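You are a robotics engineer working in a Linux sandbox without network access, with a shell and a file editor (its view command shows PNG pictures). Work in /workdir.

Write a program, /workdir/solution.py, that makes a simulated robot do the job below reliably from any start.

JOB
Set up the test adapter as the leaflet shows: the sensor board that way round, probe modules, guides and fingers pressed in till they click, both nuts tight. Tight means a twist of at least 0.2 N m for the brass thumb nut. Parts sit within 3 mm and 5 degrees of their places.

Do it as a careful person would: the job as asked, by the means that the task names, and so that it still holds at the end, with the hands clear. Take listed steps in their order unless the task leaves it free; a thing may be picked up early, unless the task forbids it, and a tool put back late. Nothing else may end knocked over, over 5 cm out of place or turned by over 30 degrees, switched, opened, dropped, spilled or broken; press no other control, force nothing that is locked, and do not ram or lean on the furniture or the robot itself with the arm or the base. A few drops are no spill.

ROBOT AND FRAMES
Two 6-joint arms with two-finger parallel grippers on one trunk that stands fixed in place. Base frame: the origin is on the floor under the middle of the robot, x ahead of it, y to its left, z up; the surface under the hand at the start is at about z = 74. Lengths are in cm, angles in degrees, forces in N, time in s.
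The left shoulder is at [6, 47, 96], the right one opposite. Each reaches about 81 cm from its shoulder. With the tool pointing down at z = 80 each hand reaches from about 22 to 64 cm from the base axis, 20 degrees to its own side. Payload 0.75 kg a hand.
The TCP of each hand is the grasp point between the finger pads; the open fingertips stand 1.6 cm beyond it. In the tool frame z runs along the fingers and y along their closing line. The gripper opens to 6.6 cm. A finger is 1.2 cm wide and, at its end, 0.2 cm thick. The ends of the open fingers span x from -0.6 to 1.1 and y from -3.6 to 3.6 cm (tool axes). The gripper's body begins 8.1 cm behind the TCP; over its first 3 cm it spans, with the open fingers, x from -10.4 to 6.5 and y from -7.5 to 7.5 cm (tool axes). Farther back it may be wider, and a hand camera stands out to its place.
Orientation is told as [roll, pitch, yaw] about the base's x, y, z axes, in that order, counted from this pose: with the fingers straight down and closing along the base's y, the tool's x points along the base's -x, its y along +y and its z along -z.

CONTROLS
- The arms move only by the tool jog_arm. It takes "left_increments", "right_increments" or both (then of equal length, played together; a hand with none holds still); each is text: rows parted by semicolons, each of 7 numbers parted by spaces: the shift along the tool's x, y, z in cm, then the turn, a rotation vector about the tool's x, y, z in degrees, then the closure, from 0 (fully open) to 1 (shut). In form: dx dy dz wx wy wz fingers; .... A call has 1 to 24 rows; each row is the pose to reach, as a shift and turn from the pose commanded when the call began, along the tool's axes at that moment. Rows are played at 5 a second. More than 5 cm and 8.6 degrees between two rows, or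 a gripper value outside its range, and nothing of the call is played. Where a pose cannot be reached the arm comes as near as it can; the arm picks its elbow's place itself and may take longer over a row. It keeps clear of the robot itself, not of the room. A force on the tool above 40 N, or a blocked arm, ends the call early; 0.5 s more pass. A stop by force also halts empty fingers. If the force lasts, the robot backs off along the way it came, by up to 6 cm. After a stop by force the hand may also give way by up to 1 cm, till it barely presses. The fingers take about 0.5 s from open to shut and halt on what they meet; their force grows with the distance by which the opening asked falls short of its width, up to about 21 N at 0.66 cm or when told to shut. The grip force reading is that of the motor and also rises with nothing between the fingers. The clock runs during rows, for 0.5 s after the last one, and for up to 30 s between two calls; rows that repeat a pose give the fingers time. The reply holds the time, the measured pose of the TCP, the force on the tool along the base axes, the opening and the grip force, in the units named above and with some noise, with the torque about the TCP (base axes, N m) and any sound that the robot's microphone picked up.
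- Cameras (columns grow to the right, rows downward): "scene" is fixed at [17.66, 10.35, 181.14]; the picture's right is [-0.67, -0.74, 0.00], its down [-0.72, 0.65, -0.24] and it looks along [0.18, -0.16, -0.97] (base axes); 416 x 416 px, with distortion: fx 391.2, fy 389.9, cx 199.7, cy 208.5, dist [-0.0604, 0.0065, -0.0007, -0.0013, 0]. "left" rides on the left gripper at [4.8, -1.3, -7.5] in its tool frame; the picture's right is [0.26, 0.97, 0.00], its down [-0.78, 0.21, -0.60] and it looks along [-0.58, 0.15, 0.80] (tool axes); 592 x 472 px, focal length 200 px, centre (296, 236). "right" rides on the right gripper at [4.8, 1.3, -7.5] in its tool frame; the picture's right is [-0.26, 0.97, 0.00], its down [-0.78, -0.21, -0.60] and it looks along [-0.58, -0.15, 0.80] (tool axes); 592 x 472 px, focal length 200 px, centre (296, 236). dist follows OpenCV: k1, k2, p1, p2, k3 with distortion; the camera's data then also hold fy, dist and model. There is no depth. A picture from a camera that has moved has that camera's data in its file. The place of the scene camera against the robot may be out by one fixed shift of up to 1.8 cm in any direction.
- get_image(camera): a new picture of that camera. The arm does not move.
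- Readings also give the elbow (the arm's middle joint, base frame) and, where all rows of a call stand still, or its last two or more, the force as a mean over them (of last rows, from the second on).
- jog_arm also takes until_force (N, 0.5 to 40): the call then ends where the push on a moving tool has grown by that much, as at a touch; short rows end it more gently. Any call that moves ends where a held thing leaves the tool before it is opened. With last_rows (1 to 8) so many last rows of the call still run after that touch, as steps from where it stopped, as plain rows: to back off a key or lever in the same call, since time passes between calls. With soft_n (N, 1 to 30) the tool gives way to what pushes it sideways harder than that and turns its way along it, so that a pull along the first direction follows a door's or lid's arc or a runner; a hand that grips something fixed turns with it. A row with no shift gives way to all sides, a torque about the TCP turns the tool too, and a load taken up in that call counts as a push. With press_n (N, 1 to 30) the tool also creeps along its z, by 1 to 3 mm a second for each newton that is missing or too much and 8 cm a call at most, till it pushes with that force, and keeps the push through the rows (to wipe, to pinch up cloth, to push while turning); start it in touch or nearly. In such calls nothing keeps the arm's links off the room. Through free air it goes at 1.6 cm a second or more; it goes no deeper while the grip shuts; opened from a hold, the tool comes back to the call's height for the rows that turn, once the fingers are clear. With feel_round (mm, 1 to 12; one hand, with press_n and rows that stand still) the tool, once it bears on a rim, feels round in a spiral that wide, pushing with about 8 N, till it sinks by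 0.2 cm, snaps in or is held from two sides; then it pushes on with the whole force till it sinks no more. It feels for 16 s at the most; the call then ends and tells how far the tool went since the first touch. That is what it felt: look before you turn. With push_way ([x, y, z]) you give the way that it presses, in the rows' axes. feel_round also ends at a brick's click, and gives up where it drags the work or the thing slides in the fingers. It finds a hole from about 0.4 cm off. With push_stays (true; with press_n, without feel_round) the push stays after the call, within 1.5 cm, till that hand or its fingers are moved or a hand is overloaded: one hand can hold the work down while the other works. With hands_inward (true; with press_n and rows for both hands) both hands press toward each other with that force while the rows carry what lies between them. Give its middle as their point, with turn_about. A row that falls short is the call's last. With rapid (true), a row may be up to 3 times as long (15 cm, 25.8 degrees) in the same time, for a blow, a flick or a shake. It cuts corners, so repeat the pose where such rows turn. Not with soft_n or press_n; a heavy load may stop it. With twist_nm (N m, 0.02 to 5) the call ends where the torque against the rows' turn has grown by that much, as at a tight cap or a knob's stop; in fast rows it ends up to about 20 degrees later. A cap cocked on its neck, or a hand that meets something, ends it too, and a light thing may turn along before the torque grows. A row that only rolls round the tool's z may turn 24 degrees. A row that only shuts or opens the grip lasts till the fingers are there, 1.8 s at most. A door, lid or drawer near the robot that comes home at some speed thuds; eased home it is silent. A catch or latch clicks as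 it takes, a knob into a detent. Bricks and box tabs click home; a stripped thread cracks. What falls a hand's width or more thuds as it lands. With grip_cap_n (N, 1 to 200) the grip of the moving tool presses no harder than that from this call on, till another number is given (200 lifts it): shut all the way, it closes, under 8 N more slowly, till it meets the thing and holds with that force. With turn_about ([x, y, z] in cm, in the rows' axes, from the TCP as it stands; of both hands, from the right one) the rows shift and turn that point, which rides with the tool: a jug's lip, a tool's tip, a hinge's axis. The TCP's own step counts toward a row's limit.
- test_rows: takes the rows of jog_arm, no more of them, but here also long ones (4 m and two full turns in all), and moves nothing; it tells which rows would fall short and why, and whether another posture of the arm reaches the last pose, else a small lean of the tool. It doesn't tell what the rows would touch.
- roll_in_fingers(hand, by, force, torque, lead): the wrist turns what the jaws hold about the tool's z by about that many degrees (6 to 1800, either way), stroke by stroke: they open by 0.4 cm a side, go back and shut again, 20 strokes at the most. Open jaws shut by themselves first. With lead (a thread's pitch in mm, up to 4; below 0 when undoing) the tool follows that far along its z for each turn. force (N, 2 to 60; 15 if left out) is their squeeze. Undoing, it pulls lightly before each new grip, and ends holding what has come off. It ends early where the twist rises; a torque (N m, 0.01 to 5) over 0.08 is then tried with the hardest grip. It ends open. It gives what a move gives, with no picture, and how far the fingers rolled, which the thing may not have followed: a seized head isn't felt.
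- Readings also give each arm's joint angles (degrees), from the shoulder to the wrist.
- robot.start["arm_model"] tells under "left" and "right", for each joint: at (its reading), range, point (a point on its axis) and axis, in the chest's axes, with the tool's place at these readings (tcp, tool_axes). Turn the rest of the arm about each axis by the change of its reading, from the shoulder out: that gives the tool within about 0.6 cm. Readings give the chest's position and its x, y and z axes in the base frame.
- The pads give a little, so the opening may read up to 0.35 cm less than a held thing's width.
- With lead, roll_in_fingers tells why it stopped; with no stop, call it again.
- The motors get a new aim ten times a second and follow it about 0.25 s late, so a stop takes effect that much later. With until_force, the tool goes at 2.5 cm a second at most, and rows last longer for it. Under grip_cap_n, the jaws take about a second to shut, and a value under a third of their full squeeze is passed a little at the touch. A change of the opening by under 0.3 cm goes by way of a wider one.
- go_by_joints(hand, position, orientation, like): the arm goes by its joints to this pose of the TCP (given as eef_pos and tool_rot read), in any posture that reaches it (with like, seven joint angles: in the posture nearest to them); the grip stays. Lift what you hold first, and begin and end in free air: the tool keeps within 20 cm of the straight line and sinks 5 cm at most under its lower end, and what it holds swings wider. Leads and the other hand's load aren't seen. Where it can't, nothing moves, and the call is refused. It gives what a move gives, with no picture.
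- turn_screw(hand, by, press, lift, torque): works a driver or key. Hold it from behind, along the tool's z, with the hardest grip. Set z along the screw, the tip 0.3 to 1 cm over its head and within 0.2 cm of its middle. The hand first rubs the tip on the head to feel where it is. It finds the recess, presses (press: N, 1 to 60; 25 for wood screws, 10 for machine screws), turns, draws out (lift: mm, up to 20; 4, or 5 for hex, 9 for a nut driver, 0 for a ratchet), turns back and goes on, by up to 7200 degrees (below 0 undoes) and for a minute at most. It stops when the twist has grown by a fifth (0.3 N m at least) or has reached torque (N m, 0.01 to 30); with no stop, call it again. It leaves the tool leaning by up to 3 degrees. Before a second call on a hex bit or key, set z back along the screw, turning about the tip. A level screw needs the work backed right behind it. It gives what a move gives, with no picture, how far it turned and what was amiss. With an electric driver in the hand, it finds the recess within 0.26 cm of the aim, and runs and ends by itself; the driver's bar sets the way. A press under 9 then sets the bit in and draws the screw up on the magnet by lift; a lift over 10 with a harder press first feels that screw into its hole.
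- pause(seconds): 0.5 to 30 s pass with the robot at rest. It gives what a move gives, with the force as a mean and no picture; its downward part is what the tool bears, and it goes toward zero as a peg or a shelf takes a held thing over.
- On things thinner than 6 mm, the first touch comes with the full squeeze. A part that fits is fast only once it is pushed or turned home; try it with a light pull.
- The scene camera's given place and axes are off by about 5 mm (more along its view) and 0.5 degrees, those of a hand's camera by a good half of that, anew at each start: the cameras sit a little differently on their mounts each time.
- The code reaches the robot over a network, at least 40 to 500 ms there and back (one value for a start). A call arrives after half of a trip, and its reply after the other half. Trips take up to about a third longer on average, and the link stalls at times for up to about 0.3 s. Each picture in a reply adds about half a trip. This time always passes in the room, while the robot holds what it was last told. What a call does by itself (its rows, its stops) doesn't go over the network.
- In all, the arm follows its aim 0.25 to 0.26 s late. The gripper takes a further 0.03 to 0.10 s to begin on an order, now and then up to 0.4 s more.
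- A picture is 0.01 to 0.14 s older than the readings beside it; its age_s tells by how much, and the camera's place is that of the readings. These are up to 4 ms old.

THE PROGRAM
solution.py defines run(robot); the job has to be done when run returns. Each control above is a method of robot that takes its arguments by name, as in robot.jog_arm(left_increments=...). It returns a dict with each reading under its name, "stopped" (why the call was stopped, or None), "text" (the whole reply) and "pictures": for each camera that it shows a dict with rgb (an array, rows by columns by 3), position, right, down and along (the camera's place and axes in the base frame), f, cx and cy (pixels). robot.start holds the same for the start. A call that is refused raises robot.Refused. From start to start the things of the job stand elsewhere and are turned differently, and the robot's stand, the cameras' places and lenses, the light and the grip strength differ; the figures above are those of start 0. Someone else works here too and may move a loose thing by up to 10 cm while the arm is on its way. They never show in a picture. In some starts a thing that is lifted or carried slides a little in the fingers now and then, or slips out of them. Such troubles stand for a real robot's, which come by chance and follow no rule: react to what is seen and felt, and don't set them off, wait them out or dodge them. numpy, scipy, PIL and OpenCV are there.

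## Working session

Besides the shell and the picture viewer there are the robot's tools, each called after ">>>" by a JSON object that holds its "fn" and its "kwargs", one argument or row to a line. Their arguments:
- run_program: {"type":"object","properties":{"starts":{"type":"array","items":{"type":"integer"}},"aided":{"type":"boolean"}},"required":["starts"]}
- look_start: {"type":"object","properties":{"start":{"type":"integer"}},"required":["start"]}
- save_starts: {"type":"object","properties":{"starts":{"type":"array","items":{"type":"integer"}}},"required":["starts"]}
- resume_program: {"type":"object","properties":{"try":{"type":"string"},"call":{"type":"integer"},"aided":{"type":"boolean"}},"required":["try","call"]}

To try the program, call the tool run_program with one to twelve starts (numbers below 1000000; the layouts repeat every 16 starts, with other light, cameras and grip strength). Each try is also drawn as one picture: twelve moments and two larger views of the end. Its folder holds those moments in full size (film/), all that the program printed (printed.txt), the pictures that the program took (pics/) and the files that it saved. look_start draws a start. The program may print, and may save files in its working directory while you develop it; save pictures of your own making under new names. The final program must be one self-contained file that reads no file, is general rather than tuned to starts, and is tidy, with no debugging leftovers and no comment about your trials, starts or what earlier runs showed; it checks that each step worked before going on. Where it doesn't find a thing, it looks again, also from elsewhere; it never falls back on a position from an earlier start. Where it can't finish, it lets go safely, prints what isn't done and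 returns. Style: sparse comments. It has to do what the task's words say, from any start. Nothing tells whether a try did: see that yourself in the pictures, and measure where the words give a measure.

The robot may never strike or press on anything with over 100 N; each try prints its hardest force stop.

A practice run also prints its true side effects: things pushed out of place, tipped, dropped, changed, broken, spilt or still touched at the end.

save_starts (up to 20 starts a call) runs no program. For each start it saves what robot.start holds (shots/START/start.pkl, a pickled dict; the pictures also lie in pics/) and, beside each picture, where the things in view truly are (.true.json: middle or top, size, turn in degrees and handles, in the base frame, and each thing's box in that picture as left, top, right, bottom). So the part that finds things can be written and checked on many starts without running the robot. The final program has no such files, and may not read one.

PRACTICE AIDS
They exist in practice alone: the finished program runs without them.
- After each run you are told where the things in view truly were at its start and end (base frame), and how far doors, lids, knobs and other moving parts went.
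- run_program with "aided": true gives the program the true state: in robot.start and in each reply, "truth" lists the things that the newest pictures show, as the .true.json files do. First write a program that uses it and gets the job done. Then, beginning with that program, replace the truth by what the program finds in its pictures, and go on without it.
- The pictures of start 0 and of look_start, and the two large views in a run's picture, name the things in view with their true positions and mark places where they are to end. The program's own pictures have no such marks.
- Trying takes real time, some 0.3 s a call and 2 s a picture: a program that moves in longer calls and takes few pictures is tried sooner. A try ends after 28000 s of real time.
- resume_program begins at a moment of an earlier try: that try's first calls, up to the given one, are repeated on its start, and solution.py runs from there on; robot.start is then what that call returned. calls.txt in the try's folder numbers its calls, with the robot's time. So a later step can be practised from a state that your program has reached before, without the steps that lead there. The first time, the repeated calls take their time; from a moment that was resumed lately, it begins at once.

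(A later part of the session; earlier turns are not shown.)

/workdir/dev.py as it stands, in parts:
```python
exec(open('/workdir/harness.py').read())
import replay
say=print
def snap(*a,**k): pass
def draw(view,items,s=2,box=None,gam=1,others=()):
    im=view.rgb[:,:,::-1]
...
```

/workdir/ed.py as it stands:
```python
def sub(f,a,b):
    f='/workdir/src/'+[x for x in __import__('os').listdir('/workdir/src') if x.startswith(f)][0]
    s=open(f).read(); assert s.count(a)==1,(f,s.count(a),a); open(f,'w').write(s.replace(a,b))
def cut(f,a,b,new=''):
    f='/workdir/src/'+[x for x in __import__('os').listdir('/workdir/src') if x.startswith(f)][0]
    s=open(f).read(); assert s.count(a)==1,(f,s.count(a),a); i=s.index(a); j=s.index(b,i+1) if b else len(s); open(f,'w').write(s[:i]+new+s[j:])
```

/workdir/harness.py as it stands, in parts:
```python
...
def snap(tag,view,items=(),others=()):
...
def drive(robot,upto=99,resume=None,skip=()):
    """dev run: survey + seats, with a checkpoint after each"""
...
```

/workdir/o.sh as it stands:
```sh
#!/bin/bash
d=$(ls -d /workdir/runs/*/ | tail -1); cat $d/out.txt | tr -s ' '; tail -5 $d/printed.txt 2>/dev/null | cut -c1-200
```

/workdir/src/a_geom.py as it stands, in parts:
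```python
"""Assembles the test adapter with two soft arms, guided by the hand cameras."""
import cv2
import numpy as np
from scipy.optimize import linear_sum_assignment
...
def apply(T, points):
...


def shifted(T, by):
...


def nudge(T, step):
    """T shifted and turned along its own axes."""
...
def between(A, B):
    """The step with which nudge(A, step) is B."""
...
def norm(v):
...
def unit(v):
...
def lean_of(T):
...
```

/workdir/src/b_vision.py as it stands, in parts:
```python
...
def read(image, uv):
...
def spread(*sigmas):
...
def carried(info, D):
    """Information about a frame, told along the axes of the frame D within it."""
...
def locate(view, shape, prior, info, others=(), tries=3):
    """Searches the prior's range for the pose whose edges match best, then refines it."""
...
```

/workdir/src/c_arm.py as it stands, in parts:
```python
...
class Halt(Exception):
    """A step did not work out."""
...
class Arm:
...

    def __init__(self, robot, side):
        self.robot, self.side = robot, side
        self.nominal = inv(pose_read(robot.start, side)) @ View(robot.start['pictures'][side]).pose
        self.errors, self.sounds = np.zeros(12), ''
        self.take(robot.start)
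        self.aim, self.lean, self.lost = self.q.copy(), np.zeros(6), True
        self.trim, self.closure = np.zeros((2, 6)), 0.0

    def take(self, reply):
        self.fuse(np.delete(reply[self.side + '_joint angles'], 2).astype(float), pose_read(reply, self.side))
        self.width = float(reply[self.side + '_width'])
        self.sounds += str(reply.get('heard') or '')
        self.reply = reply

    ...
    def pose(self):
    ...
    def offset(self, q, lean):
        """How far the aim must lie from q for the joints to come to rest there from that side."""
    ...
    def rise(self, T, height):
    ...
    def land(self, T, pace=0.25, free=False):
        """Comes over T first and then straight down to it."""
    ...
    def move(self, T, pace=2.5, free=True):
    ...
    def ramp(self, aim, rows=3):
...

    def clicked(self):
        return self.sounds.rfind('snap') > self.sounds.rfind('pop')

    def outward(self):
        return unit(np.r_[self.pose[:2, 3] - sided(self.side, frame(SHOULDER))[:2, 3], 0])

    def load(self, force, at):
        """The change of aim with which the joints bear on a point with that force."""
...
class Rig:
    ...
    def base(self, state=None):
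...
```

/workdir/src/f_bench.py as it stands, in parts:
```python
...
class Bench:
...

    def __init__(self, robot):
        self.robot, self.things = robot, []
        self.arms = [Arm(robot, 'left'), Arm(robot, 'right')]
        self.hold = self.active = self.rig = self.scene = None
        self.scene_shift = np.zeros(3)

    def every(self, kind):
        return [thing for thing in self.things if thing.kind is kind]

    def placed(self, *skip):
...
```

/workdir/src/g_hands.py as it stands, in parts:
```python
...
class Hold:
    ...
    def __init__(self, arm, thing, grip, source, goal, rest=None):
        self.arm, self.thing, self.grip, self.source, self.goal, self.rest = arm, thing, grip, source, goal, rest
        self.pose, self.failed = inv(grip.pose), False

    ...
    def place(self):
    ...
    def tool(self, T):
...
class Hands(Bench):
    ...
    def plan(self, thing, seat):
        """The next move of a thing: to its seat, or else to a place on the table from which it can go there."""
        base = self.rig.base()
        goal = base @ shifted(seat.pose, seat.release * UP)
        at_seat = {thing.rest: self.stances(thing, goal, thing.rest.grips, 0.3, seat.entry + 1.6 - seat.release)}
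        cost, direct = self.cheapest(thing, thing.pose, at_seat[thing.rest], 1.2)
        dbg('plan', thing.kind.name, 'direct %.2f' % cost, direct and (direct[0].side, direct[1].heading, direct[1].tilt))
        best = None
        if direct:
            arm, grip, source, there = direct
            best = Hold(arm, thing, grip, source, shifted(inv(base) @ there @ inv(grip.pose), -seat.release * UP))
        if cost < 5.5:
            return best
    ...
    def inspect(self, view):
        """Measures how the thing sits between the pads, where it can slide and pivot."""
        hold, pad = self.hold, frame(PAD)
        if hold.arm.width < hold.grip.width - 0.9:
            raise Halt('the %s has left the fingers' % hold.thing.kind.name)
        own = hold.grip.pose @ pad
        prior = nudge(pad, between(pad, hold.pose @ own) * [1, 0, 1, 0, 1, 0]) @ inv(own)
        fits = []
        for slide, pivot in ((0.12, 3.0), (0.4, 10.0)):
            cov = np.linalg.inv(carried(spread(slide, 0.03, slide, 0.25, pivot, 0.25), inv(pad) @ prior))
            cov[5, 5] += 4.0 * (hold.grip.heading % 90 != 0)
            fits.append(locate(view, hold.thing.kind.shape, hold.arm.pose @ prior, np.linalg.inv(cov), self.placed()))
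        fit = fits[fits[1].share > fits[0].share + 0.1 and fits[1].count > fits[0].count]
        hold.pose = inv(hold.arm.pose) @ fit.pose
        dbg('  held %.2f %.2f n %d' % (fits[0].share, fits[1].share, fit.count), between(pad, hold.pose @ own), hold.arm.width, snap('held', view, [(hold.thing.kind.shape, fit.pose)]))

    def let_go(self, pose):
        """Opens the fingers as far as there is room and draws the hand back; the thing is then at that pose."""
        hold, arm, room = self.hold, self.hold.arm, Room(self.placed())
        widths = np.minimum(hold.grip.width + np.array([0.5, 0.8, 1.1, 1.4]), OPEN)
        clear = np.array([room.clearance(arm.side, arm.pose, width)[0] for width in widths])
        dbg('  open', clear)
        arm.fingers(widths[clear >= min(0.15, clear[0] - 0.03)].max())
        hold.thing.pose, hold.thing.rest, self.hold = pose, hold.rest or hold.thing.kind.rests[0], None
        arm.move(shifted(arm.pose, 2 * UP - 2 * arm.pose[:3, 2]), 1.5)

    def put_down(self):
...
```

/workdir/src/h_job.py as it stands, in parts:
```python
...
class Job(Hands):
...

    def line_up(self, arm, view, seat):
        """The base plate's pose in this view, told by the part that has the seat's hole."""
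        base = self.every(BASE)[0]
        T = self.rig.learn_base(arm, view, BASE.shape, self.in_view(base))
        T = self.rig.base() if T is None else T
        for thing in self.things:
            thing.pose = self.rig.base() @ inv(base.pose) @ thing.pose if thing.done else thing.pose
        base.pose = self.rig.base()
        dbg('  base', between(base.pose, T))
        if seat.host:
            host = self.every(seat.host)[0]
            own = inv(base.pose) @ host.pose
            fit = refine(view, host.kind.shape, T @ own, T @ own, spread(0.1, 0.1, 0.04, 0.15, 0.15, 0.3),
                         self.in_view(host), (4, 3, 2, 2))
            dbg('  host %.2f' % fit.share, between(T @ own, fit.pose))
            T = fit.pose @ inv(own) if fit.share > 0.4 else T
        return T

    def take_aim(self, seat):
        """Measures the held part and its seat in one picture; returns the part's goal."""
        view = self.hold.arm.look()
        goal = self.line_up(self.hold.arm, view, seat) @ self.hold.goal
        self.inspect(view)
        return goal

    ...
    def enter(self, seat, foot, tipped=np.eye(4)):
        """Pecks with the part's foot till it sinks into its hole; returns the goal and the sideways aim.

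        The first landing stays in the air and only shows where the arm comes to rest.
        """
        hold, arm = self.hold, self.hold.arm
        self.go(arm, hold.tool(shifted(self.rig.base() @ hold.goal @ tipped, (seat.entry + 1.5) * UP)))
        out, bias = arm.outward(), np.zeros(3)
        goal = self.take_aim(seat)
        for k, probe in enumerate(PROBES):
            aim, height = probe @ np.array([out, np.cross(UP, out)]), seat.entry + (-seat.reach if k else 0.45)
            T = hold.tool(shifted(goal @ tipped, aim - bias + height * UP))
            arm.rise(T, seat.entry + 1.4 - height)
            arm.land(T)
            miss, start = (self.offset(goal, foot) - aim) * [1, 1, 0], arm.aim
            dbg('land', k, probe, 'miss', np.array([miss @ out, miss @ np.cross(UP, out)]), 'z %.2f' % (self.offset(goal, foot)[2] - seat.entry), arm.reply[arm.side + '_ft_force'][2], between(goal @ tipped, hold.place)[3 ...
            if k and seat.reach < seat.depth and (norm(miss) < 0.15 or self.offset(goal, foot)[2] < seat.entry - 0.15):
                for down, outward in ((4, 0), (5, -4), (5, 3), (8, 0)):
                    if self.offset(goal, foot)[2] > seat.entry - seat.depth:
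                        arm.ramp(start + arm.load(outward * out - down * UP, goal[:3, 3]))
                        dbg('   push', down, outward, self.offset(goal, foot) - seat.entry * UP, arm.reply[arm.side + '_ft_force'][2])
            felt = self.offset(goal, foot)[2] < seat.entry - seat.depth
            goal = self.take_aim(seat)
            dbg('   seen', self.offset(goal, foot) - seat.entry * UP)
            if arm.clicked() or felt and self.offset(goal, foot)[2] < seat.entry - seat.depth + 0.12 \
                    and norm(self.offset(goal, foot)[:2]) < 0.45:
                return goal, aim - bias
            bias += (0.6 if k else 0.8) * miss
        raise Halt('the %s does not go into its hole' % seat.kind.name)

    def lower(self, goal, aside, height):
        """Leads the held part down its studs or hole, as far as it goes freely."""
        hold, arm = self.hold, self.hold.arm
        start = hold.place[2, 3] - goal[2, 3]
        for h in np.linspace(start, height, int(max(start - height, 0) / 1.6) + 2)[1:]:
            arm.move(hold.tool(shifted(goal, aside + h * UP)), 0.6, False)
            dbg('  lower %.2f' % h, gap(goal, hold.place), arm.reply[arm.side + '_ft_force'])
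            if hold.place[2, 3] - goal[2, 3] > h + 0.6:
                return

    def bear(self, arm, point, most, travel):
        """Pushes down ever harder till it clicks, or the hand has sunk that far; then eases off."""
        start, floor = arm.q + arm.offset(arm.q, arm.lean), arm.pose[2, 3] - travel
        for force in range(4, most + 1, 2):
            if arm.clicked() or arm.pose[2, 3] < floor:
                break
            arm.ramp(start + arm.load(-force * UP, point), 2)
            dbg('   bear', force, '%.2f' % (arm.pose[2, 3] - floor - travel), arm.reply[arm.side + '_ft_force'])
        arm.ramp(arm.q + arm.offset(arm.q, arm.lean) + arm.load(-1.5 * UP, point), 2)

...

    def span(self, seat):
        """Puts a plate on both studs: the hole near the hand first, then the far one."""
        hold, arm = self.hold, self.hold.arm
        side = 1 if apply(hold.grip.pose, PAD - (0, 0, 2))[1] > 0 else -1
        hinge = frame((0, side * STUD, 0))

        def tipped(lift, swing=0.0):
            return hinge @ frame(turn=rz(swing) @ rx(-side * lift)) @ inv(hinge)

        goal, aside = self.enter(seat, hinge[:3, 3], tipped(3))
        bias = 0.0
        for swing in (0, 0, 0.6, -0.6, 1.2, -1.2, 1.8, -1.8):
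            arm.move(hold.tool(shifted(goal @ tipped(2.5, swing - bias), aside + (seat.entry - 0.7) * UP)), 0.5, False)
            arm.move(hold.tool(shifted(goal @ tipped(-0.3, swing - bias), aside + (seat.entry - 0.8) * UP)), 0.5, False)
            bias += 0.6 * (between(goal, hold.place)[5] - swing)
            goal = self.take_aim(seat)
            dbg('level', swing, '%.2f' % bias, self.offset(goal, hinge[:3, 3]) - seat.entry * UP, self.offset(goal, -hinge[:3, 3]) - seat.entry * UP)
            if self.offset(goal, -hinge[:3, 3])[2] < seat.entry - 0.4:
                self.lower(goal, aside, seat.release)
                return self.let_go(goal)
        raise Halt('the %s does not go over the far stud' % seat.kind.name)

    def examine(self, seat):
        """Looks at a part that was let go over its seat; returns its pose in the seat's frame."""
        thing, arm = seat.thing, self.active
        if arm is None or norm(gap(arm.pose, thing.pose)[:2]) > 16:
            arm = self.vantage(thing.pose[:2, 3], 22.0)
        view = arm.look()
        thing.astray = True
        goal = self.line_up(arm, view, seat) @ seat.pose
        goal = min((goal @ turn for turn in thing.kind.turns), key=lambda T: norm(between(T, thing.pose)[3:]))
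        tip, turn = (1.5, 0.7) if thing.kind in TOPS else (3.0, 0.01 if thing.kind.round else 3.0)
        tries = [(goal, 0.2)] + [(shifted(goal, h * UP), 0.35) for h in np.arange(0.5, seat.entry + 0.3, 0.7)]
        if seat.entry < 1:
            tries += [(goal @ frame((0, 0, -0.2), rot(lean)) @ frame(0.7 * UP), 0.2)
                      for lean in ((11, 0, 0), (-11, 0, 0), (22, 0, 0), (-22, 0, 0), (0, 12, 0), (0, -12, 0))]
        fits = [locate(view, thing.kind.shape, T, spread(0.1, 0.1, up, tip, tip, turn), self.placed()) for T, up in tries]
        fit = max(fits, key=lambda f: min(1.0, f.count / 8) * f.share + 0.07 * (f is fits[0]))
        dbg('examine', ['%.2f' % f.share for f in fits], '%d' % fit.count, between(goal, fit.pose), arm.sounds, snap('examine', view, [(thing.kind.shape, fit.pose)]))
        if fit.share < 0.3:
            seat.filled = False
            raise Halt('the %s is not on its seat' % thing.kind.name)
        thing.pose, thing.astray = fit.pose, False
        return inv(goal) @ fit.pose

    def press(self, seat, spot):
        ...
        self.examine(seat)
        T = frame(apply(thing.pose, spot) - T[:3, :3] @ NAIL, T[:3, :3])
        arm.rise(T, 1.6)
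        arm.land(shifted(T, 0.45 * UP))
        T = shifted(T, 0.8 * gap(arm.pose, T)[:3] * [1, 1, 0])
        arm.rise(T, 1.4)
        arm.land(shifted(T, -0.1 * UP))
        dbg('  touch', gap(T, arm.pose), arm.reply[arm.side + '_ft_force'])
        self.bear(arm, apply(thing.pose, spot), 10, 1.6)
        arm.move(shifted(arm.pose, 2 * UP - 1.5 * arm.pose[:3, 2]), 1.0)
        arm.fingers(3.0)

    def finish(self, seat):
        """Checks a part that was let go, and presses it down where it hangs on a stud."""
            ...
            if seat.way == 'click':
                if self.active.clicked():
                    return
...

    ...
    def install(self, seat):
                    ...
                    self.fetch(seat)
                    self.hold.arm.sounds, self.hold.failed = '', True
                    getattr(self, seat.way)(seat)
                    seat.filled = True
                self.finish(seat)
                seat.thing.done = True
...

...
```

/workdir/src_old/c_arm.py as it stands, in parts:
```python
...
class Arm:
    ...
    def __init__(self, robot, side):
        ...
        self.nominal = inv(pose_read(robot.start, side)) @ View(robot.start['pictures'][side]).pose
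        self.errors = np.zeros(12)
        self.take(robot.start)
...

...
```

```bash
cd /workdir; ./o.sh | grep -v "^go"
```

```text
new 1 (58.8, -7, 80) q [ 44. 59. 46. -28. 57. 51.] 
 [[-0.05 -0.1 -0.07 -0.08 -0.09 -0.12]
 [-0.13 -0.03 -0.1 -0.13 -0.12 -0.19]
 [ 0.08 0.08 0.05 0.17 -0.1 0.23]
 [ 3.14 2.46 2.32 2.2 1.37 3.44]] sd [0.02 0.05 0.1 ]
old 1 (58.8, -7, 80) q [ 44. 59. 45. -28. 58. 50.] 
 [[-0.02 0.02 -0.07 0. -0.11 0.03]
 [-0.01 0.03 -0.16 -0.09 0.04 -0.14]
 [ 0.17 0.34 0.06 0.29 0.13 0.37]
 [ 0.04 1.16 0.37 0.75 0.64 0.97]] sd [0.05 0.08 0.11]
new 1 (45, -22, 81) q [ 45. 26. 108. -47. 42. 91.] 
 [[ 0.04 0.01 -0.04 0.07 -0.09 0.04]
 [-0.06 0.07 -0.03 0.06 -0.1 0.02]
 [ 0.19 0.08 0.14 0.2 0.06 0.17]
 [ 1.39 1.1 1.05 1.36 0.79 1.51]] sd [0.05 0.06 0.05]
old 1 (45, -22, 81) q [ 45. 26. 108. -47. 42. 91.] 
 [[-0.06 -0.1 -0.05 -0.01 -0.01 -0.08]
 [-0.07 -0.02 -0.05 -0.08 -0.08 0.02]
 [-0.02 -0.04 -0. -0.05 0.02 -0. ]
 [ 1.08 0.37 0.88 0.45 0.57 0.74]] sd [0.03 0.03 0.02]
new 1 (58.8, -3, 80) q [ 49. 63. 44. -44. 53. 65.] 
 [[-0.1 -0.13 -0.22 -0.15 -0.09 -0.2 ]
 [-0.12 -0.09 -0.01 -0.1 -0.03 -0.07]
 [-0.17 -0.08 -0.39 -0.42 -0.19 -0.27]
 [ 2.8 3.06 2.24 2.6 2.24 2.91]] sd [0.05 0.04 0.12]
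old 1 (58.8, -3, 80) q [ 49. 64. 43. -43. 54. 65.] 
 [[ 0.11 0.03 0.18 -0.08 -0.18 -0.16]
 [ 0.03 -0.02 -0. -0.06 0.01 0.01]
 [ 0.08 0.05 0.36 -0.14 -0.45 -0.29]
 [-0.27 -1.24 -0.74 -0.48 -0.04 0.21]] sd [0.13 0.03 0.27]
new 1 (58.8, -1, 82) q [ 35. 56. 57. 39. 33. -61.] 
 [[-0.16 -0.2 -0.26 -0.23 -0.14 -0.16]
 [-0.03 -0.05 -0.07 -0.08 -0.13 -0. ]
 [-0.29 -0.28 -0.47 -0.42 -0.38 -0.4 ]
 [ 1.33 2.19 1.76 1.72 2.36 1.55]] sd [0.04 0.04 0.07]
old 1 (58.8, -1, 82) q [ 35. 56. 57. 39. 34. -61.] 
 [[-0.24 -0.06 -0.18 -0.17 -0.11 -0.05]
 [ 0.15 0.1 0. 0.04 0.1 0.09]
 [-0.43 -0.2 -0.34 -0.35 -0.02 -0.1 ]
 [ 0.08 0.46 0.96 0.67 0.41 -0.16]] sd [0.07 0.05 0.15]
new 0 (58.8, 4, 87) q [40. 46. 61. 0. 33. 0.] 
 [[-0.1 -0.04 0.09 0. 0.02 0.05]
 [-0.08 0.13 -0.06 0.03 -0.15 0.05]
 [-0.06 0.04 0.21 -0.05 0.16 0.12]
 [ 2.72 2.57 1.36 2.13 2.26 1.61]] sd [0.06 0.09 0.1 ]
old 0 (58.8, 4, 87) q [40. 46. 62. 0. 33. 1.] 
 [[ 0.04 0.06 0.02 0.04 0. -0.03]
 [-0.2 -0.01 -0.03 -0.1 -0.15 -0.06]
 [ 0.07 0.16 0.18 0.19 0.14 0.15]
 [ 0.69 0.64 0.91 0.68 1.02 1.7 ]] sd [0.03 0.07 0.04]
```

```bash
cd /workdir
python3 - <<'E'
from ed import *
sub('a_','import cv2\n','import re\n\nimport cv2\n')
sub('c_',"""    def __init__(self, robot, side):
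        self.robot, self.side = robot, side
""","""    def __init__(self, robot, side, heard):
        self.robot, self.side, self.heard = robot, side, heard
""")
sub('c_',"self.errors, self.sounds = np.zeros(12), ''","self.errors = np.zeros(12)")
sub('c_',"self.sounds += str(reply.get('heard') or '')","self.heard += re.findall('snap|pop', str(reply.get('heard')))")
cut('c_',"    def clicked(self):","    def outward")
sub('f_',"""        self.robot, self.things = robot, []
        self.arms = [Arm(robot, 'left'), Arm(robot, 'right')]""","""        self.robot, self.things, self.heard = robot, [], []
        self.arms = [Arm(robot, side, self.heard) for side in ('left', 'right')]""")
sub('g_',"self.pose, self.failed = inv(grip.pose), False","self.pose, self.anchor, self.failed = inv(grip.pose), None, False")
cut('g_',"        own = hold.grip.pose @ pad\n","        dbg('  held",'''        own = hold.grip.pose @ pad
        step = between(pad, hold.pose @ own) * [1, 0, 1, 0, 1, 0]
        step[:3] = step[:3] if hold.anchor is None else hold.anchor
        prior, fits = nudge(pad, step) @ inv(own), []
        for slide, pivot in ((0.14, 1.5) if hold.anchor is None else (0.06, 4.0), (0.4, 10.0)):
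            cov = np.linalg.inv(carried(spread(slide, 0.03, slide, 0.25, pivot, 0.25), inv(pad) @ prior))
            cov[5, 5] += 4.0 * (hold.grip.heading % 90 != 0)
            fits.append(locate(view, hold.thing.kind.shape, hold.arm.pose @ prior, np.linalg.inv(cov), self.placed()))
        slid = fits[1].share > fits[0].share + 0.1 and fits[1].count > fits[0].count
        fit = fits[slid]
        hold.pose = inv(hold.arm.pose) @ fit.pose
        if slid or hold.anchor is None:
            hold.anchor = between(pad, hold.pose @ own)[:3] * [1, 0, 1]
''')
sub('g_',"""        arm.move(shifted(arm.pose, 2 * UP - 2 * arm.pose[:3, 2]), 1.5)
""","""        away = shifted(arm.pose, 2 * UP - 2 * arm.pose[:3, 2])
        try:
            arm.move(away, 1.5)
        except Halt:  # the robot may halt as the fingers lose touch with the thing
            arm.move(away, 1.5)
""")
s=open('/workdir/src/g_hands.py').read().replace("seat.entry + 1.6 - seat.release","seat.entry + 2 - seat.release"); open('/workdir/src/g_hands.py','w').write(s)
sub('h_',"NAIL =","SHOVES = ((4, 0), (7, 0), (10, 0), (13, 0), (13, 5), (13, -5), (16, 0), (16, 8), (16, -8), (20, 0))\nNAIL =")
sub('h_',"""    def line_up(self""","""    def __init__(self, robot):
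        super().__init__(robot)
        self.mark = 0

    def clicked(self):
        \"\"\"Whether the part in work has clicked and not come loose again.\"\"\"
        return self.heard[self.mark:][-1:] == ['snap']

    def line_up(self""")
cut('h_',"        self.go(arm, hold.tool(shifted(self.rig.base() @ hold.goal @ tipped","    def lower(",'''        self.go(arm, hold.tool(shifted(self.rig.base() @ hold.goal @ tipped, (seat.entry + 2) * UP)))
        out, bias = arm.outward(), np.zeros(3)
        goal = self.take_aim(seat)
        for k, probe in enumerate(PROBES):
            aside, height = probe @ np.array([out, np.cross(UP, out)]), seat.entry + (-seat.reach if k else 0.6)
            T = hold.tool(shifted(goal @ tipped, aside + height * UP - bias))
            arm.rise(T, 1.4 + seat.reach * (k > 0))
            arm.land(T, free=not k)
            miss, start = self.offset(goal, foot) - aside - height * UP, arm.aim
            dbg('land', k, probe, 'miss', np.array([miss @ out, miss @ np.cross(UP, out)]), 'z %.2f' % (self.offset(goal, foot)[2] - seat.entry), arm.reply[arm.side + '_ft_force'][2], between(goal @ tipped, hold.place)[3:])
            if k and seat.reach < seat.depth and (norm(miss[:2]) < 0.17 or self.offset(goal, foot)[2] < seat.entry - 0.15):
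                for down, outward in ((4, 0), (5, -4), (5, 3), (8, 0)):
                    if self.offset(goal, foot)[2] > seat.entry - seat.depth:
                        arm.ramp(start + arm.load(outward * out - down * UP, goal[:3, 3]))
                        dbg('   push', down, outward, self.offset(goal, foot) - seat.entry * UP, arm.reply[arm.side + '_ft_force'][2])
            felt = self.offset(goal, foot)[2] < seat.entry - seat.depth
            goal = self.take_aim(seat)
            seen, lean = self.offset(goal, foot), lean_of(inv(goal @ tipped) @ hold.place)
            dbg('   seen', seen - seat.entry * UP, 'lean %.1f' % lean)
            if self.clicked() or felt and seen[2] < seat.entry - seat.depth + 0.12 and norm(seen[:2]) < 0.45 and lean < 7:
                return goal, aside - bias * [1, 1, 0]
            bias += 0.6 * miss * [1, 1, 0] if k else 0.4 * miss
        raise Halt('the %s does not go into its hole' % seat.kind.name)

''')
cut('h_',"    def bear(self","    def span(",'''    def bear(self, arm, shoves, travel):
        """Pushes down, and to and fro, ever harder till it clicks or the hand has sunk that far; then eases off."""
        start, floor = arm.q + arm.offset(arm.q, arm.lean), arm.pose[2, 3] - travel
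        point, ahead = apply(arm.pose, PAD), unit(np.cross(arm.pose[:3, 1], UP))
        for down, forth in shoves:
            if self.clicked() or arm.pose[2, 3] < floor:
                break
            arm.ramp(start + arm.load(forth * ahead - down * UP, point), 2)
            dbg('   bear', down, forth, '%.2f' % (arm.pose[2, 3] - floor - travel), arm.reply[arm.side + '_ft_force'])
        arm.ramp(arm.q + arm.offset(arm.q, arm.lean) + arm.load(-1.5 * UP, point), 2)

    def click(self, seat):
        hold = self.hold
        goal, aside = self.enter(seat, -seat.kind.foot * UP)
        if seat.entry > 1.5:
            self.lower(goal, aside, 0.3)
        self.bear(hold.arm, SHOVES, hold.place[2, 3] - goal[2, 3] + 0.6)
        if not self.clicked():
            raise Halt('the %s does not click' % seat.kind.name)
        return goal

    def thread_on(self, seat):
        goal, aside = self.enter(seat, np.zeros(3))
        self.lower(goal, aside, seat.release)
        return goal

    def lay(self, seat):
        return self.enter(seat, np.zeros(3))[0]

''')
sub('h_',"return self.let_go(goal)","return goal")
sub('h_',"arm.sounds, snap('examine'","self.heard[self.mark:], snap('examine'")
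sub('h_',"self.bear(arm, apply(thing.pose, spot), 10, 1.6)","self.bear(arm, SHOVES[:3], 1.6)")
sub('h_',"if self.active.clicked():","if self.clicked():")
sub('h_',"""                    self.hold.arm.sounds, self.hold.failed = '', True
                    getattr(self, seat.way)(seat)
                    seat.filled = True
""","""                    self.mark, self.hold.failed = len(self.heard), True
                    goal = getattr(self, seat.way)(seat)
                    seat.filled = True
                    self.let_go(goal)
""")
E
grep -n "sounds" src/*.py; cat > exp.py <<'E'
def run(robot): drive(robot)
E
```

```text
(no output)
```

>>> {"fn": "run_program", "kwargs": {
  "starts": [0,1,2,3]
}}

```text
start 0: the program ran to its end; ended at 1716 s after 1086 calls; force stops 1, the hardest at 40 N; side effects: none; picture: runs/035_start0/film.png
truly, at the start (base frame, cm): white board carrier middle [38.7, 26.1, 75.8], turned -106.0 degrees; green sensor board middle [47.1, 23.7, 76.0], turned -106.0 degrees; brown bridge bar middle [54.7, 21.5, 75.7], turned -106.0 degrees; short black sleeve middle [43.7, -11.7, 74.9], turned -129.0 degrees; tall silver sleeve middle [43.5, -0.1, 75.5], turned -101.0 degrees; short black sleeve middle [50.0, 2.5, 74.9], turned -61.0 degrees; tall silver sleeve middle [39.8, -7.6, 75.5], turned -73.0 degrees; red probe module middle [46.1, -18.8, 76.1], turned -107.0 degrees; blue probe module middle [43.3, -28.0, 76.1], turned -107.0 degrees; yellow probe module middle [51.6, -20.5, 76.1], turned -107.0 degrees; yellow probe module middle [50.2, -25.1, 76.1], turned -107.0 degrees; red probe module middle [44.7, -23.4, 76.1], turned -107.0 degrees; blue probe module middle [41.9, -32.6, 76.1], turned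 -107.0 degrees; black board guide middle [48.9, -29.7, 75.7], turned -107.0 degrees; brass thumb nut middle [62.6, -40.3, 74.7], turned -94.0 degrees; black board guide middle [47.5, -34.3, 75.7], turned -107.0 degrees
truly, at the end (base frame, cm): white board carrier middle [58.5, -4.2, 78.6], turned -90.0 degrees; green sensor board middle [58.6, -4.3, 79.6], turned -90.0 degrees; brown bridge bar middle [54.7, 21.5, 75.7], turned -106.0 degrees; short black sleeve middle [58.6, -13.7, 77.1], turned -124.0 degrees; tall silver sleeve middle [43.5, -0.1, 75.5], turned -101.0 degrees; short black sleeve middle [56.8, 5.7, 77.0], turned -153.0 degrees; tall silver sleeve middle [58.5, -13.7, 80.3], turned -80.0 degrees; red probe module middle [58.5, 0.5, 77.2], turned -88.0 degrees; red probe module middle [58.5, -7.1, 77.1], turned -90.0 degrees; blue probe module middle [58.5, -8.9, 77.1], turned -90.0 degrees; black board guide middle [58.5, 2.6, 79.2], turned -91.0 degrees; brass thumb nut middle [62.6, -40.3, 74.7], turned -94.0 degrees; black board guide middle [58.6, -11.1, 79.3], turned -89.0 degrees; brass thumb nut middle [70.1, -35.4, 74.7], turned -105.0 degrees; white pressure finger middle [64.0, -22.1, 77.1], turned -105.0 degrees; white pressure finger middle [62.8, -26.5, 77.1], turned -105.0 degrees
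short sleeve: the short sleeve does not go into its hole
short sleeve: the short sleeve does not go into its hole
short sleeve: the short sleeve is not where it was
short sleeve: the left arm was stopped on its way
carrier: no finger gets to the carrier
carrier: no finger gets to the carrier
carrier: no finger gets to the carrier
carrier: no finger gets to the carrier
carrier: no finger gets to the carrier
guide: the guide does not go into its hole
guide: the guide does not click
guide: the guide does not click
guide: the guide does not click
guide: the guide does not go into its hole
guide: the guide does not go into its hole
guide: the guide does not go into its hole
tall sleeve: the tall sleeve is not where it was
tall sleeve: the tall sleeve is not where it was
tall sleeve: the tall sleeve is not where it was
tall sleeve: the tall sleeve is not where it was
tall sleeve: the tall sleeve is not where it was
tall sleeve: the tall sleeve is not where it was
tall sleeve: the tall sleeve is not where it was
tall sleeve: the tall sleeve is not where it was
tall sleeve: the tall sleeve is not where it was
STOPPED the tall sleeve could not be fitted

start 1: the program ran to its end; ended at 924 s after 581 calls; force stops 0; side effects: none; picture: runs/035_start1/film.png
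truly, at the start (base frame, cm): white board carrier middle [42.4, 26.4, 75.8], turned -72.0 degrees; green sensor board middle [50.8, 29.2, 76.0], turned -72.0 degrees; brown bridge bar middle [58.3, 31.7, 75.7], turned -72.0 degrees; short black sleeve middle [43.1, -0.3, 74.9], turned -94.0 degrees; tall silver sleeve middle [44.1, 4.3, 75.5], turned -103.0 degrees; short black sleeve middle [49.7, -2.2, 74.9], turned -84.0 degrees; tall silver sleeve middle [43.5, -12.8, 75.5], turned -51.0 degrees; red probe module middle [48.3, -26.5, 76.1], turned -124.0 degrees; blue probe module middle [42.9, -34.4, 76.1], turned -124.0 degrees; yellow probe module middle [53.1, -29.7, 76.1], turned -124.0 degrees; yellow probe module middle [50.4, -33.7, 76.1], turned -124.0 degrees; red probe module middle [45.6, -30.4, 76.1], turned -124.0 degrees; blue probe module middle [40.2, -38.4, 76.1], turned -124.0 degrees; black board guide middle [47.7, -37.7, 75.7], turned -124.0 degrees; brass thumb nut middle [64.0, -37.1, 74.7], turned -87.0 degrees; black board guide middle [44.9, -41.6, 75.7], turned -124.0 degrees
truly, at the end (base frame, cm): white board carrier middle [42.4, 26.4, 75.8], turned -72.0 degrees; green sensor board middle [50.8, 29.2, 76.0], turned -72.0 degrees; brown bridge bar middle [58.3, 31.7, 75.7], turned -72.0 degrees; short black sleeve middle [43.1, -0.3, 74.9], turned -94.0 degrees; tall silver sleeve middle [44.1, 4.3, 75.5], turned -103.0 degrees; short black sleeve middle [49.7, -2.2, 74.9], turned -84.0 degrees; tall silver sleeve middle [45.1, -20.7, 74.8], turned -168.0 degrees; red probe module middle [58.5, 0.4, 77.2], turned -88.0 degrees; blue probe module middle [58.5, -1.3, 77.1], turned -90.0 degrees; yellow probe module middle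 [58.5, -3.3, 77.2], turned -90.0 degrees; yellow probe module middle [58.5, -5.2, 77.1], turned -90.0 degrees; red probe module middle [58.5, -7.0, 77.2], turned -90.0 degrees; blue probe module middle [58.5, -9.0, 77.1], turned -90.0 degrees; black board guide middle [47.6, -37.8, 75.7], turned -125.0 degrees; brass thumb nut middle [64.0, -37.1, 74.7], turned -87.0 degrees; black board guide middle [44.9, -41.7, 75.7], turned -125.0 degrees
yellow probe module: the yellow probe module does not go into its hole
yellow probe module: the yellow probe module does not go into its hole
red probe module: the red probe module does not go into its hole
short sleeve: the short sleeve does not go into its hole
short sleeve: the right arm was stopped on its way
short sleeve: the grip on the short sleeve went wrong
short sleeve: the grip on the short sleeve went wrong
short sleeve: the grip on the short sleeve went wrong
short sleeve: the grip on the short sleeve went wrong
short sleeve: the grip on the short sleeve went wrong
short sleeve: the grip on the short sleeve went wrong
short sleeve: the grip on the short sleeve went wrong
STOPPED the short sleeve could not be fitted

start 2: the program ran to its end; ended at 1379 s after 801 calls; force stops 1, the hardest at 40 N; side effects: none; picture: runs/035_start2/film.png
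truly, at the start (base frame, cm): white board carrier middle [39.7, 23.4, 75.8], turned -61.0 degrees; green sensor board middle [47.4, 27.7, 76.0], turned -61.0 degrees; brown bridge bar middle [54.3, 31.6, 75.7], turned -61.0 degrees; short black sleeve middle [49.9, -11.7, 74.9], turned -71.0 degrees; tall silver sleeve middle [40.1, -2.9, 75.5], turned -79.0 degrees; short black sleeve middle [45.7, 6.2, 74.9], turned -89.0 degrees; tall silver sleeve middle [57.3, -20.7, 75.5], turned -90.0 degrees; red probe module middle [39.8, -21.6, 76.1], turned -111.0 degrees; blue probe module middle [36.4, -30.6, 76.1], turned -111.0 degrees; yellow probe module middle [45.2, -23.6, 76.1], turned -111.0 degrees; yellow probe module middle [43.5, -28.1, 76.1], turned -111.0 degrees; red probe module middle [38.1, -26.1, 76.1], turned -111.0 degrees; blue probe module middle [34.7, -35.1, 76.1], turned -111.0 degrees; black board guide middle [41.8, -32.6, 75.7], turned -111.0 degrees; brass thumb nut middle [55.5, -31.5, 74.7], turned -77.0 degrees; black board guide middle [40.2, -37.1, 75.7], turned -111.0 degrees
truly, at the end (base frame, cm): white board carrier middle [58.5, -4.2, 78.6], turned -90.0 degrees; green sensor board middle [47.4, 27.7, 76.0], turned -61.0 degrees; brown bridge bar middle [54.3, 31.6, 75.7], turned -61.0 degrees; tall silver sleeve middle [40.1, -2.9, 75.5], turned -79.0 degrees; tall silver sleeve middle [57.3, -20.7, 75.5], turned -90.0 degrees; red probe module middle [58.5, 0.4, 77.2], turned -89.0 degrees; blue probe module middle [58.5, -1.4, 77.2], turned -90.0 degrees; yellow probe module middle [58.4, -3.3, 77.2], turned 89.0 degrees; yellow probe module middle [58.5, -5.2, 77.2], turned 90.0 degrees; red probe module middle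 [58.5, -7.1, 77.1], turned -90.0 degrees; blue probe module middle [58.5, -8.9, 77.1], turned -90.0 degrees; black board guide middle [43.7, -19.0, 75.4], turned 10.0 degrees; brass thumb nut middle [55.5, -31.5, 74.7], turned -77.0 degrees; black board guide middle [58.5, -11.1, 79.3], turned -90.0 degrees; brass thumb nut middle [61.9, -36.3, 74.7], turned -72.0 degrees; white pressure finger middle [63.3, -22.4, 77.1], turned -97.0 degrees
short sleeve: the short sleeve does not go into its hole
short sleeve: the left arm was stopped on its way
carrier: the carrier does not go into its hole
guide: the guide does not go into its hole
guide: the guide does not go into its hole
guide: the guide does not click
guide: the guide does not go into its hole
guide: the left arm was stopped on its way
guide: the guide is not where it was
guide: the grip on the guide went wrong
guide: the grip on the guide went wrong
guide: the grip on the guide went wrong
guide: the grip on the guide went wrong
guide: the grip on the guide went wrong
guide: the grip on the guide went wrong
STOPPED the guide could not be fitted

start 3: the program ran to its end; ended at 1141 s after 690 calls; force stops 0; side effects: none; picture: runs/035_start3/film.png
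truly, at the start (base frame, cm): white board carrier middle [47.9, 32.5, 75.8], turned -107.0 degrees; green sensor board middle [56.3, 29.9, 76.0], turned -107.0 degrees; brown bridge bar middle [63.9, 27.6, 75.7], turned -107.0 degrees; short black sleeve middle [42.8, -10.3, 74.9], turned -90.0 degrees; tall silver sleeve middle [50.6, -0.1, 75.5], turned -89.0 degrees; short black sleeve middle [44.1, -3.5, 74.9], turned -127.0 degrees; tall silver sleeve middle [39.4, -6.0, 75.5], turned -61.0 degrees; red probe module middle [45.5, -27.3, 76.1], turned -94.0 degrees; blue probe module middle [44.8, -36.9, 76.1], turned -94.0 degrees; yellow probe module middle [51.2, -27.7, 76.1], turned -94.0 degrees; yellow probe module middle [50.9, -32.5, 76.1], turned -94.0 degrees; red probe module middle [45.1, -32.1, 76.1], turned -94.0 degrees; blue probe module middle [44.4, -41.6, 76.1], turned -94.0 degrees; black board guide middle [50.6, -37.3, 75.7], turned -94.0 degrees; brass thumb nut middle [70.6, -35.9, 74.7], turned -65.0 degrees; black board guide middle [50.2, -42.0, 75.7], turned -94.0 degrees
truly, at the end (base frame, cm): white board carrier middle [58.5, -4.2, 78.6], turned -90.0 degrees; green sensor board middle [58.4, -4.1, 79.6], turned -90.0 degrees; brown bridge bar middle [63.9, 27.6, 75.7], turned -107.0 degrees; tall silver sleeve middle [50.6, -0.1, 75.5], turned -89.0 degrees; tall silver sleeve middle [39.4, -6.0, 75.5], turned -61.0 degrees; black board guide middle [58.5, 2.7, 79.3], turned 90.0 degrees; brass thumb nut middle [70.6, -35.9, 74.7], turned -65.0 degrees; black board guide middle [58.5, -11.0, 79.3], turned -90.0 degrees; brass thumb nut middle [59.9, -43.0, 74.7], turned -65.0 degrees; white pressure finger middle [64.7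, -21.7, 77.1], turned -79.0 degrees; white pressure finger middle [65.5, -26.1, 77.1], turned -79.0 degrees; orange pressure finger middle [66.3, -30.5, 77.8], turned -79.0 degrees; deep black tote middle [21.0, -86.9, 95.9], turned -90.0 degrees; parts holder middle [47.8, -34.6, 74.6], turned -93.0 degrees
red probe module: the red probe module does not go into its hole
short sleeve: the short sleeve does not go into its hole
guide: the right arm was stopped on its way
tall sleeve: the tall sleeve is not where it was
tall sleeve: the tall sleeve is not where it was
tall sleeve: the tall sleeve is not where it was
tall sleeve: the tall sleeve is not where it was
tall sleeve: the tall sleeve is not where it was
tall sleeve: the tall sleeve is not where it was
tall sleeve: the tall sleeve is not where it was
tall sleeve: the tall sleeve is not where it was
tall sleeve: the tall sleeve is not where it was
STOPPED the tall sleeve could not be fitted
```

```bash
cd /workdir; cat > sec.sh <<'E'
#!/bin/bash
# sec.sh run from_regex [nlines] : filtered log from first match
tr -s ' ' < /workdir/runs/$1/out.txt | grep -v "^ base\|^cpu\|^ open\|^ host" | awk -v p="$2" '$0~p{f=1} f' | head -${3:-60} | cut -c1-${4:-150}
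E
chmod +x sec.sh; for k in 0 1 2 3; do echo start $k; grep -h "CHECKPOINT" runs/035_start$k/out.txt | awk '{printf "%s@%s ",$2,$4}'; echo; done; ./sec.sh 035_start1 "===== yellow" 75
```

```text
start 0
survey@29 s0@60 s1@88 s2@136 s3@165 s4@189 s5@212 s6@241 s7@418 s8@471 s9@925 s10@965 s11@984 s12@1013 
start 1
survey@54 s0@81 s1@107 s2@253 s3@312 s4@411 s5@464 
start 2
survey@28 s0@56 s1@83 s2@113 s3@147 s4@171 s5@194 s6@237 s7@330 s8@415 s9@624 
start 3
survey@29 s0@58 s1@86 s2@114 s3@159 s4@285 s5@326 s6@415 s7@454 s8@481 s9@506 s10@595 s11@618 
===== yellow probe module [0. 0.95 0. ] attempt 0 call 107
plan yellow probe module direct 2.67 ('right', 0, 39)
go right [ 52.75 -30.13 82.66] floor 86.0 least 1.00 wanted 0.90 38
sight yellow probe module share 0.77 n 139 tint 1.00 [ 0.12 0.13 0.14 -0.06 -0.11 0.13]
 reland [-0.14 -0.2 -0.13 -0.17 0.09 -0.24]
grip 0.51 of 0.60 [-0.02 0.15 0. -0.06 0.29 -0.01]
 held 0.74 0.78 n 30 [-0.03 0.05 0.04 -0.04 -0.13 0.1 ] 0.5
go right [58.28 -3.96 82.48] floor 86.0 least 0.65 wanted 0.55 18
 held 0.78 0.79 n 32 [-0.04 0.04 0.05 -0.04 0.26 0.09] 0.5
land 0 (0, 0) miss [-0.09 -0.13] z 0.81 -2.4 [-0.18 0.13 -0.24]
 held 0.77 0.81 n 32 [-0.03 0.03 0.06 -0.03 -1.09 0.06] 0.5
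 seen [ 0.07 -0.17 0.81] lean 1.2
land 1 (0, 0) miss [0.41 0.11] z 0.65 9.3 [ 0.07 -1.1 0.5 ]
 held 0.76 0.80 n 28 [-0.04 0.01 0.04 0.01 0.27 0.01] 0.5
 seen [0.17 0.3 0.71] lean 0.2
land 2 (0, 0) miss [-0.14 -0.06] z 0.04 3.6 [ 0.27 -0.36 -0.03]
 push 4 0 [-0.04 -0.11 -0.1 ] 5.2
 push 5 -4 [-0.03 -0.12 -0.12] 8.3
 push 5 3 [-0.02 -0.12 -0.12] 7.8
 push 8 0 [-0. -0.09 -0.15] 10.4
 held 0.66 0.75 n 23 [-0.03 0. 0.04 0.01 -2.86 0.02] 0.5
 seen [ 0.16 -0.09 -0.18] lean 3.5
land 3 (-0.1, 0) miss [-0.14 0.06] z -0.02 -3.7 [ 0. -0.24 0.12]
 push 4 0 [-0.31 -0.18 -0.05] -1.9
 push 5 -4 [-0.34 -0.2 -0.06] 1.2
 push 5 3 [-0.36 -0.19 0.03] -0.3
 push 8 0 [-0.47 -0.21 -0.01] 2.1
 held 0.84 0.84 n 31 [-0.02 0.02 0.05 -0.03 -4.28 0.05] 0.5
 seen [-0.42 -0.19 -0.02] lean 0.8
land 4 (0.1, 0) miss [0.34 0.05] z 0.71 4.2 [ 0.32 -0.92 0.69]
 held 0.81 0.86 n 29 [-0.02 0.01 0.05 -0. -3.93 0.03] 0.5
 seen [0.29 0.31 0.71] lean 0.7
land 5 (0, 0.1) miss [-0.02 0.4 ] z 0.74 7.9 [ 0.29 -0.48 0.2 ]
 held 0.78 0.84 n 33 [-0.05 0.01 0.04 -0. -1.25 0.06] 0.5
 seen [-0.45 0.36 0.78] lean 2.2
land 6 (0, -0.1) miss [ 0.04 -0.32] z 0.65 -1.1 [ 0.43 -0.46 -0.1 ]
 held 0.71 0.75 n 30 [-0.03 0.01 0.05 0. -2.07 0.02] 0.5
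 seen [ 0.28 -0.31 0.4 ] lean 1.3
land 7 (-0.2, 0) miss [-0.12 -0.09] z 0.10 4.2 [ 0.14 -0.45 0.05]
 push 4 0 [-0.14 -0.22 0.06] 9.0
 push 5 -4 [-0.15 -0.26 0.05] 11.2
 push 5 3 [-0.13 -0.22 0.06] 9.3
 push 8 0 [-0.09 -0.19 0.05] 13.0
 held 0.71 0.72 n 27 [-0.03 -0.01 0.04 0.02 -3.53 -0.02] 0.5
 seen [-0.03 -0.28 -0.04] lean 2.2
land 8 (0.2, 0) miss [-0.17 -0.05] z -0.09 2.4 [-0.07 -0.19 0.47]
 held 0.87 0.88 n 32 [-0.03 0.01 0.04 -0.01 -4.11 0.03] 0.5
 seen [ 0.1 -0.01 -0.11] lean 0.8
land 9 (0, 0.2) miss [-0.24 0.11] z -0.09 3.1 [ 0.23 0.36 -0.36]
 held 0.69 0.69 n 25 [-0.03 0. 0.04 -0.01 -4.55 -0.01] 0.5
 seen [-0.35 0.11 -0.07] lean 0.3
land 10 (0, -0.2) miss [ 0.23 -0. ] z 0.01 2.7 [-0.14 -0.48 0.51]
 held 0.89 0.89 n 33 [-0.03 0. 0.04 -0.01 -4.58 0.02] 0.5
 seen [ 0.3 -0.01 -0.02] lean 0.6
HALT the yellow probe module does not go into its hole
===== yellow probe module [0. 0.95 0. ] attempt 1 call 164
 held 0.77 0.82 n 33 [-0.05 0.01 0.04 0.02 -1.06 0.03] 0.5
go right [46.29 -5.19 80.76] floor 81.0 least 2.70 wanted 1.00 19
 held 0.91 0.92 n 38 [-0.06 0.01 0.03 0.01 -0.33 0.03] 0.5
put [ 0.02 -0.04 -0.11 -0.03 -0.16 -0.16] [-2.8, -3.1, 6.5]
plan yellow probe module direct 2.67 ('right', 0, 39)
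go right [46.29 -5.12 82.25] floor 0.0 least 1.00 wanted 0.90 4
sight yellow probe module share 0.78 n 27 tint 1.00 [ 0.04 -0.05 -0. -0. 0. -1.14]
grip 0.48 of 0.60 [-0.05 -0.1 -0.04 -0.27 -0.12 0.11]
 held 0.90 0.88 n 38 [-0.01 0.01 -0.07 -0. -0.12 0.01] 0.48
go right [58.51 -3.77 82.41] floor 81.0 least 0.66 wanted 0.56 15
 held 0.79 0.81 n 33 [-0.02 0. -0.07 0.01 -0.21 0.01] 0.48
land 0 (0, 0) miss [-0.06 0. ] z 0.60 3.6 [-0.2 -0.14 -0.04]
 held 0.75 0.75 n 31 [-0.02 0. -0.07 0.01 0.03 0.01] 0.48
 seen [-0.05 -0.08 0.59] lean 0.2
land 1 (0, 0) miss [0.34 0.32] z 0.68 8.8 [ 0. -0.76 0.65]
 held 0.81 0.84 n 29 [-0.03 0. -0.06 0.01 0.75 0.02] 0.48
 seen [0.01 0.46 0.68] lean 0.1
land 2 (0, 0) miss [-0.21 -0.24] z -0.01 4.7 [-0.43 -0.05 0.41]
 held 0.77 0.77 n 29 [ 0. 0. -0.06 -0. -2.42 0.01] 0.48
```

```bash
cd /workdir; ./sec.sh 035_start1 "===== short" 75
```

```text
===== short sleeve [ 0. -9.5 0. ] attempt 0 call 464
plan short sleeve direct 0.60 ('right', 0, 15)
go right [ 43.86 -13.07 80.29] floor 81.0 least 1.00 wanted 0.90 13
sight short sleeve share 0.37 n 15 tint 0.33 [ 0.83 0.07 0. -0. 0. -0. ]
grip 1.58 of 1.64 [-0.1 0.01 -0.04 -0.05 0.09 -0.3 ]
 held 0.26 0.40 n 12 [ -0.37 0.01 -0.38 0. -10.24 -0. ] 1.58
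go right [ 58.86 -14.17 88.42] floor 81.0 least 1.23 wanted 1.00 19
 held 0.44 0.48 n 14 [ -0.39 0.01 -0.4 0.02 -10.7 -0.01] 1.58
land 0 (0, 0) miss [-1.23 0.04] z -0.18 0.8 [-0.09 0.6 0.19]
 held 0.42 0.44 n 13 [ -0.38 0. -0.4 0. -11.64 -0. ] 1.58
 seen [-1.06 -0.61 -0.36] lean 0.1
land 1 (0, 0) miss [-1.58 0.06] z -1.12 2.1 [ 0.33 1.13 -0.05]
 held 0.44 0.47 n 14 [ -0.39 0. -0.4 0. -12.18 -0. ] 1.58
 seen [-1.38 -0.79 -1.14] lean 0.7
land 2 (0, 0) miss [-1.61 -0.17] z -0.98 2.0 [-0.18 0.59 0.05]
 held 0.46 0.50 n 15 [ -0.4 0. -0.4 0. -12.41 -0. ] 1.58
 seen [-1.26 -1.01 -0.99] lean 0.4
land 3 (-0.1, 0) miss [-1.86 -0.05] z -1.30 1.5 [-0.05 1.49 -0.37]
 held 0.46 0.51 n 15 [ -0.4 0. -0.41 0. -12.7 -0. ] 1.58
 seen [-1.64 -1.05 -1.32] lean 1.1
land 4 (0.1, 0) miss [-1.72 0.1 ] z -1.59 2.7 [-0.06 0.4 -0.02]
 held 0.47 0.46 n 15 [ -0.4 0. -0.4 0. -12.82 -0. ] 1.58
 seen [-1.42 -0.79 -1.6 ] lean 0.3
land 5 (0, 0.1) miss [-1.57 -0.03] z -2.12 -0.4 [-0.01 0.2 0.07]
 held 0.45 0.47 n 14 [ -0.4 0. -0.4 -0. -12.75 -0. ] 1.58
 seen [-1.36 -0.79 -2.23] lean 0.4
land 6 (0, -0.1) miss [-1.36 -0.07] z -1.84 1.5 [-0.02 -0.15 -0.08]
 held 0.46 0.51 n 15 [ -0.4 0. -0.41 0. -12.87 -0. ] 1.58
 seen [-1.06 -0.91 -1.91] lean 0.3
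land 7 (-0.2, 0) miss [-1.33 0.05] z -1.83 2.0 [-0.3 -0.01 0.18]
 held 0.46 0.48 n 15 [ -0.4 0. -0.4 0. -12.87 -0. ] 1.58
 seen [-1.29 -0.77 -1.84] lean 0.3
land 8 (0.2, 0) miss [-2.23 0.01] z -2.35 0.4 [ 0.03 1.64 -0.37]
 held 0.46 0.51 n 15 [ -0.4 0. -0.4 0. -12.95 -0. ] 1.57
 seen [-1.72 -1.08 -2.35] lean 1.5
land 9 (0, 0.2) miss [-1.61 0.09] z -2.16 3.2 [-0.22 0.37 0. ]
 held 0.47 0.50 n 15 [ -0.4 0. -0.4 0. -12.86 -0. ] 1.58
 seen [-1.49 -0.6 -2.18] lean 0.4
land 10 (0, -0.2) miss [-1.5 0.01] z -2.37 1.8 [-0.14 0.15 -0.05]
 held 0.46 0.50 n 15 [ -0.4 0. -0.41 0. -13.03 -0. ] 1.57
 seen [-1.11 -0.93 -2.35] lean 0.1
HALT the short sleeve does not go into its hole
===== short sleeve [ 0. -9.5 0. ] attempt 1 call 506
 held 0.46 0.50 n 15 [ -0.4 0. -0.4 0. -12.72 -0. ] 1.57
go right [ 51.06 -19.98 78.31] floor 81.0 least 2.12 wanted 1.00 18
 held 0.48 0.51 n 15 [ -0.4 0. -0.4 0. -12.45 -0. ] 1.58
 << 512 jog_arm stopped in row 11 (right hand): the held thing left the tool; the commanded pose is now the measured one stopped in row 11 (right hand
HALT the right arm was stopped on its way
===== short sleeve [ 0. -9.5 0. ] attempt 2 call 512
go right [ 49.11 -22.77 87.98] floor 81.0 least 1.00 wanted 0.90 5
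 cand short sleeve 1 [ 53.9 -30.86 75.95] score 0.84 share 0.43 n 10
 cand short sleeve 1 [ 47.01 -24.84 75.95] score 0.83 share 0.38 n 10
 cand short sleeve 0 [ 54.52 -30.04 75.13] score 0.83 share 0.35 n 7
 cand short sleeve 0 [ 47.78 -25.21 75.13] score 0.81 share 0.30 n 7
 cand short sleeve 1 [ 52.36 -31.74 75.95] score 0.75 share 0.14 n 2
 cand short sleeve 1 [ 53.78 -29.68 75.95] score 0.75 share 0.21 n 5
 cand short sleeve 1 [ 50.95 -34.53 75.95] score 0.75 share 0.18 n 3
plan short sleeve direct 2.09 ('right', 270, -22)
go right [ 54.8 -29.44 81.01] floor 81.0 least 1.00 wanted 0.90 11
sight short sleeve share 0.51 n 13 tint 1.00 [-0.49 -0.01 -0.49 -0.33 -2.78 0.09]
 reland [ 0.2 0.07 0.25 0.4 -0.6 0. ]
grip 0.00 of 1.64 [ 0.03 0.04 0.28 0.11 -0.2 -0.14]
HALT the grip on the short sleeve went wrong
===== short sleeve [ 0. -9.5 0. ] attempt 3 call 526
plan short sleeve direct 2.09 ('right', 270, -22)
go right [ 54.05 -29.44 81.01] floor 0.0 least 1.00 wanted 0.90 3
sight short sleeve share 0.53 n 20 tint 1.00 [-0.28 -0.01 -0.02 -0.33 -3.73 0.05]
 reland [ 0.05 -0.05 0.15 -0.09 0.12 0.19]
grip 0.00 of 1.64 [ 0.12 0.03 0.27 0.38 -0.37 0.32]
HALT the grip on the short sleeve went wrong
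===== short sleeve [ 0. -9.5 0. ] attempt 4 call 536
plan short sleeve direct 2.16 ('right', 270, -22)
go right [ 53.72 -29.21 81. ] floor 0.0 least 0.94 wanted 0.84 3
sight short sleeve share 0.59 n 23 tint 1.00 [-0.33 -0.01 -0.03 -0.26 -1.27 0.05]
grip 0.00 of 1.64 [ 0.05 -0. 0. 0.04 -0.32 -0.3 ]
```

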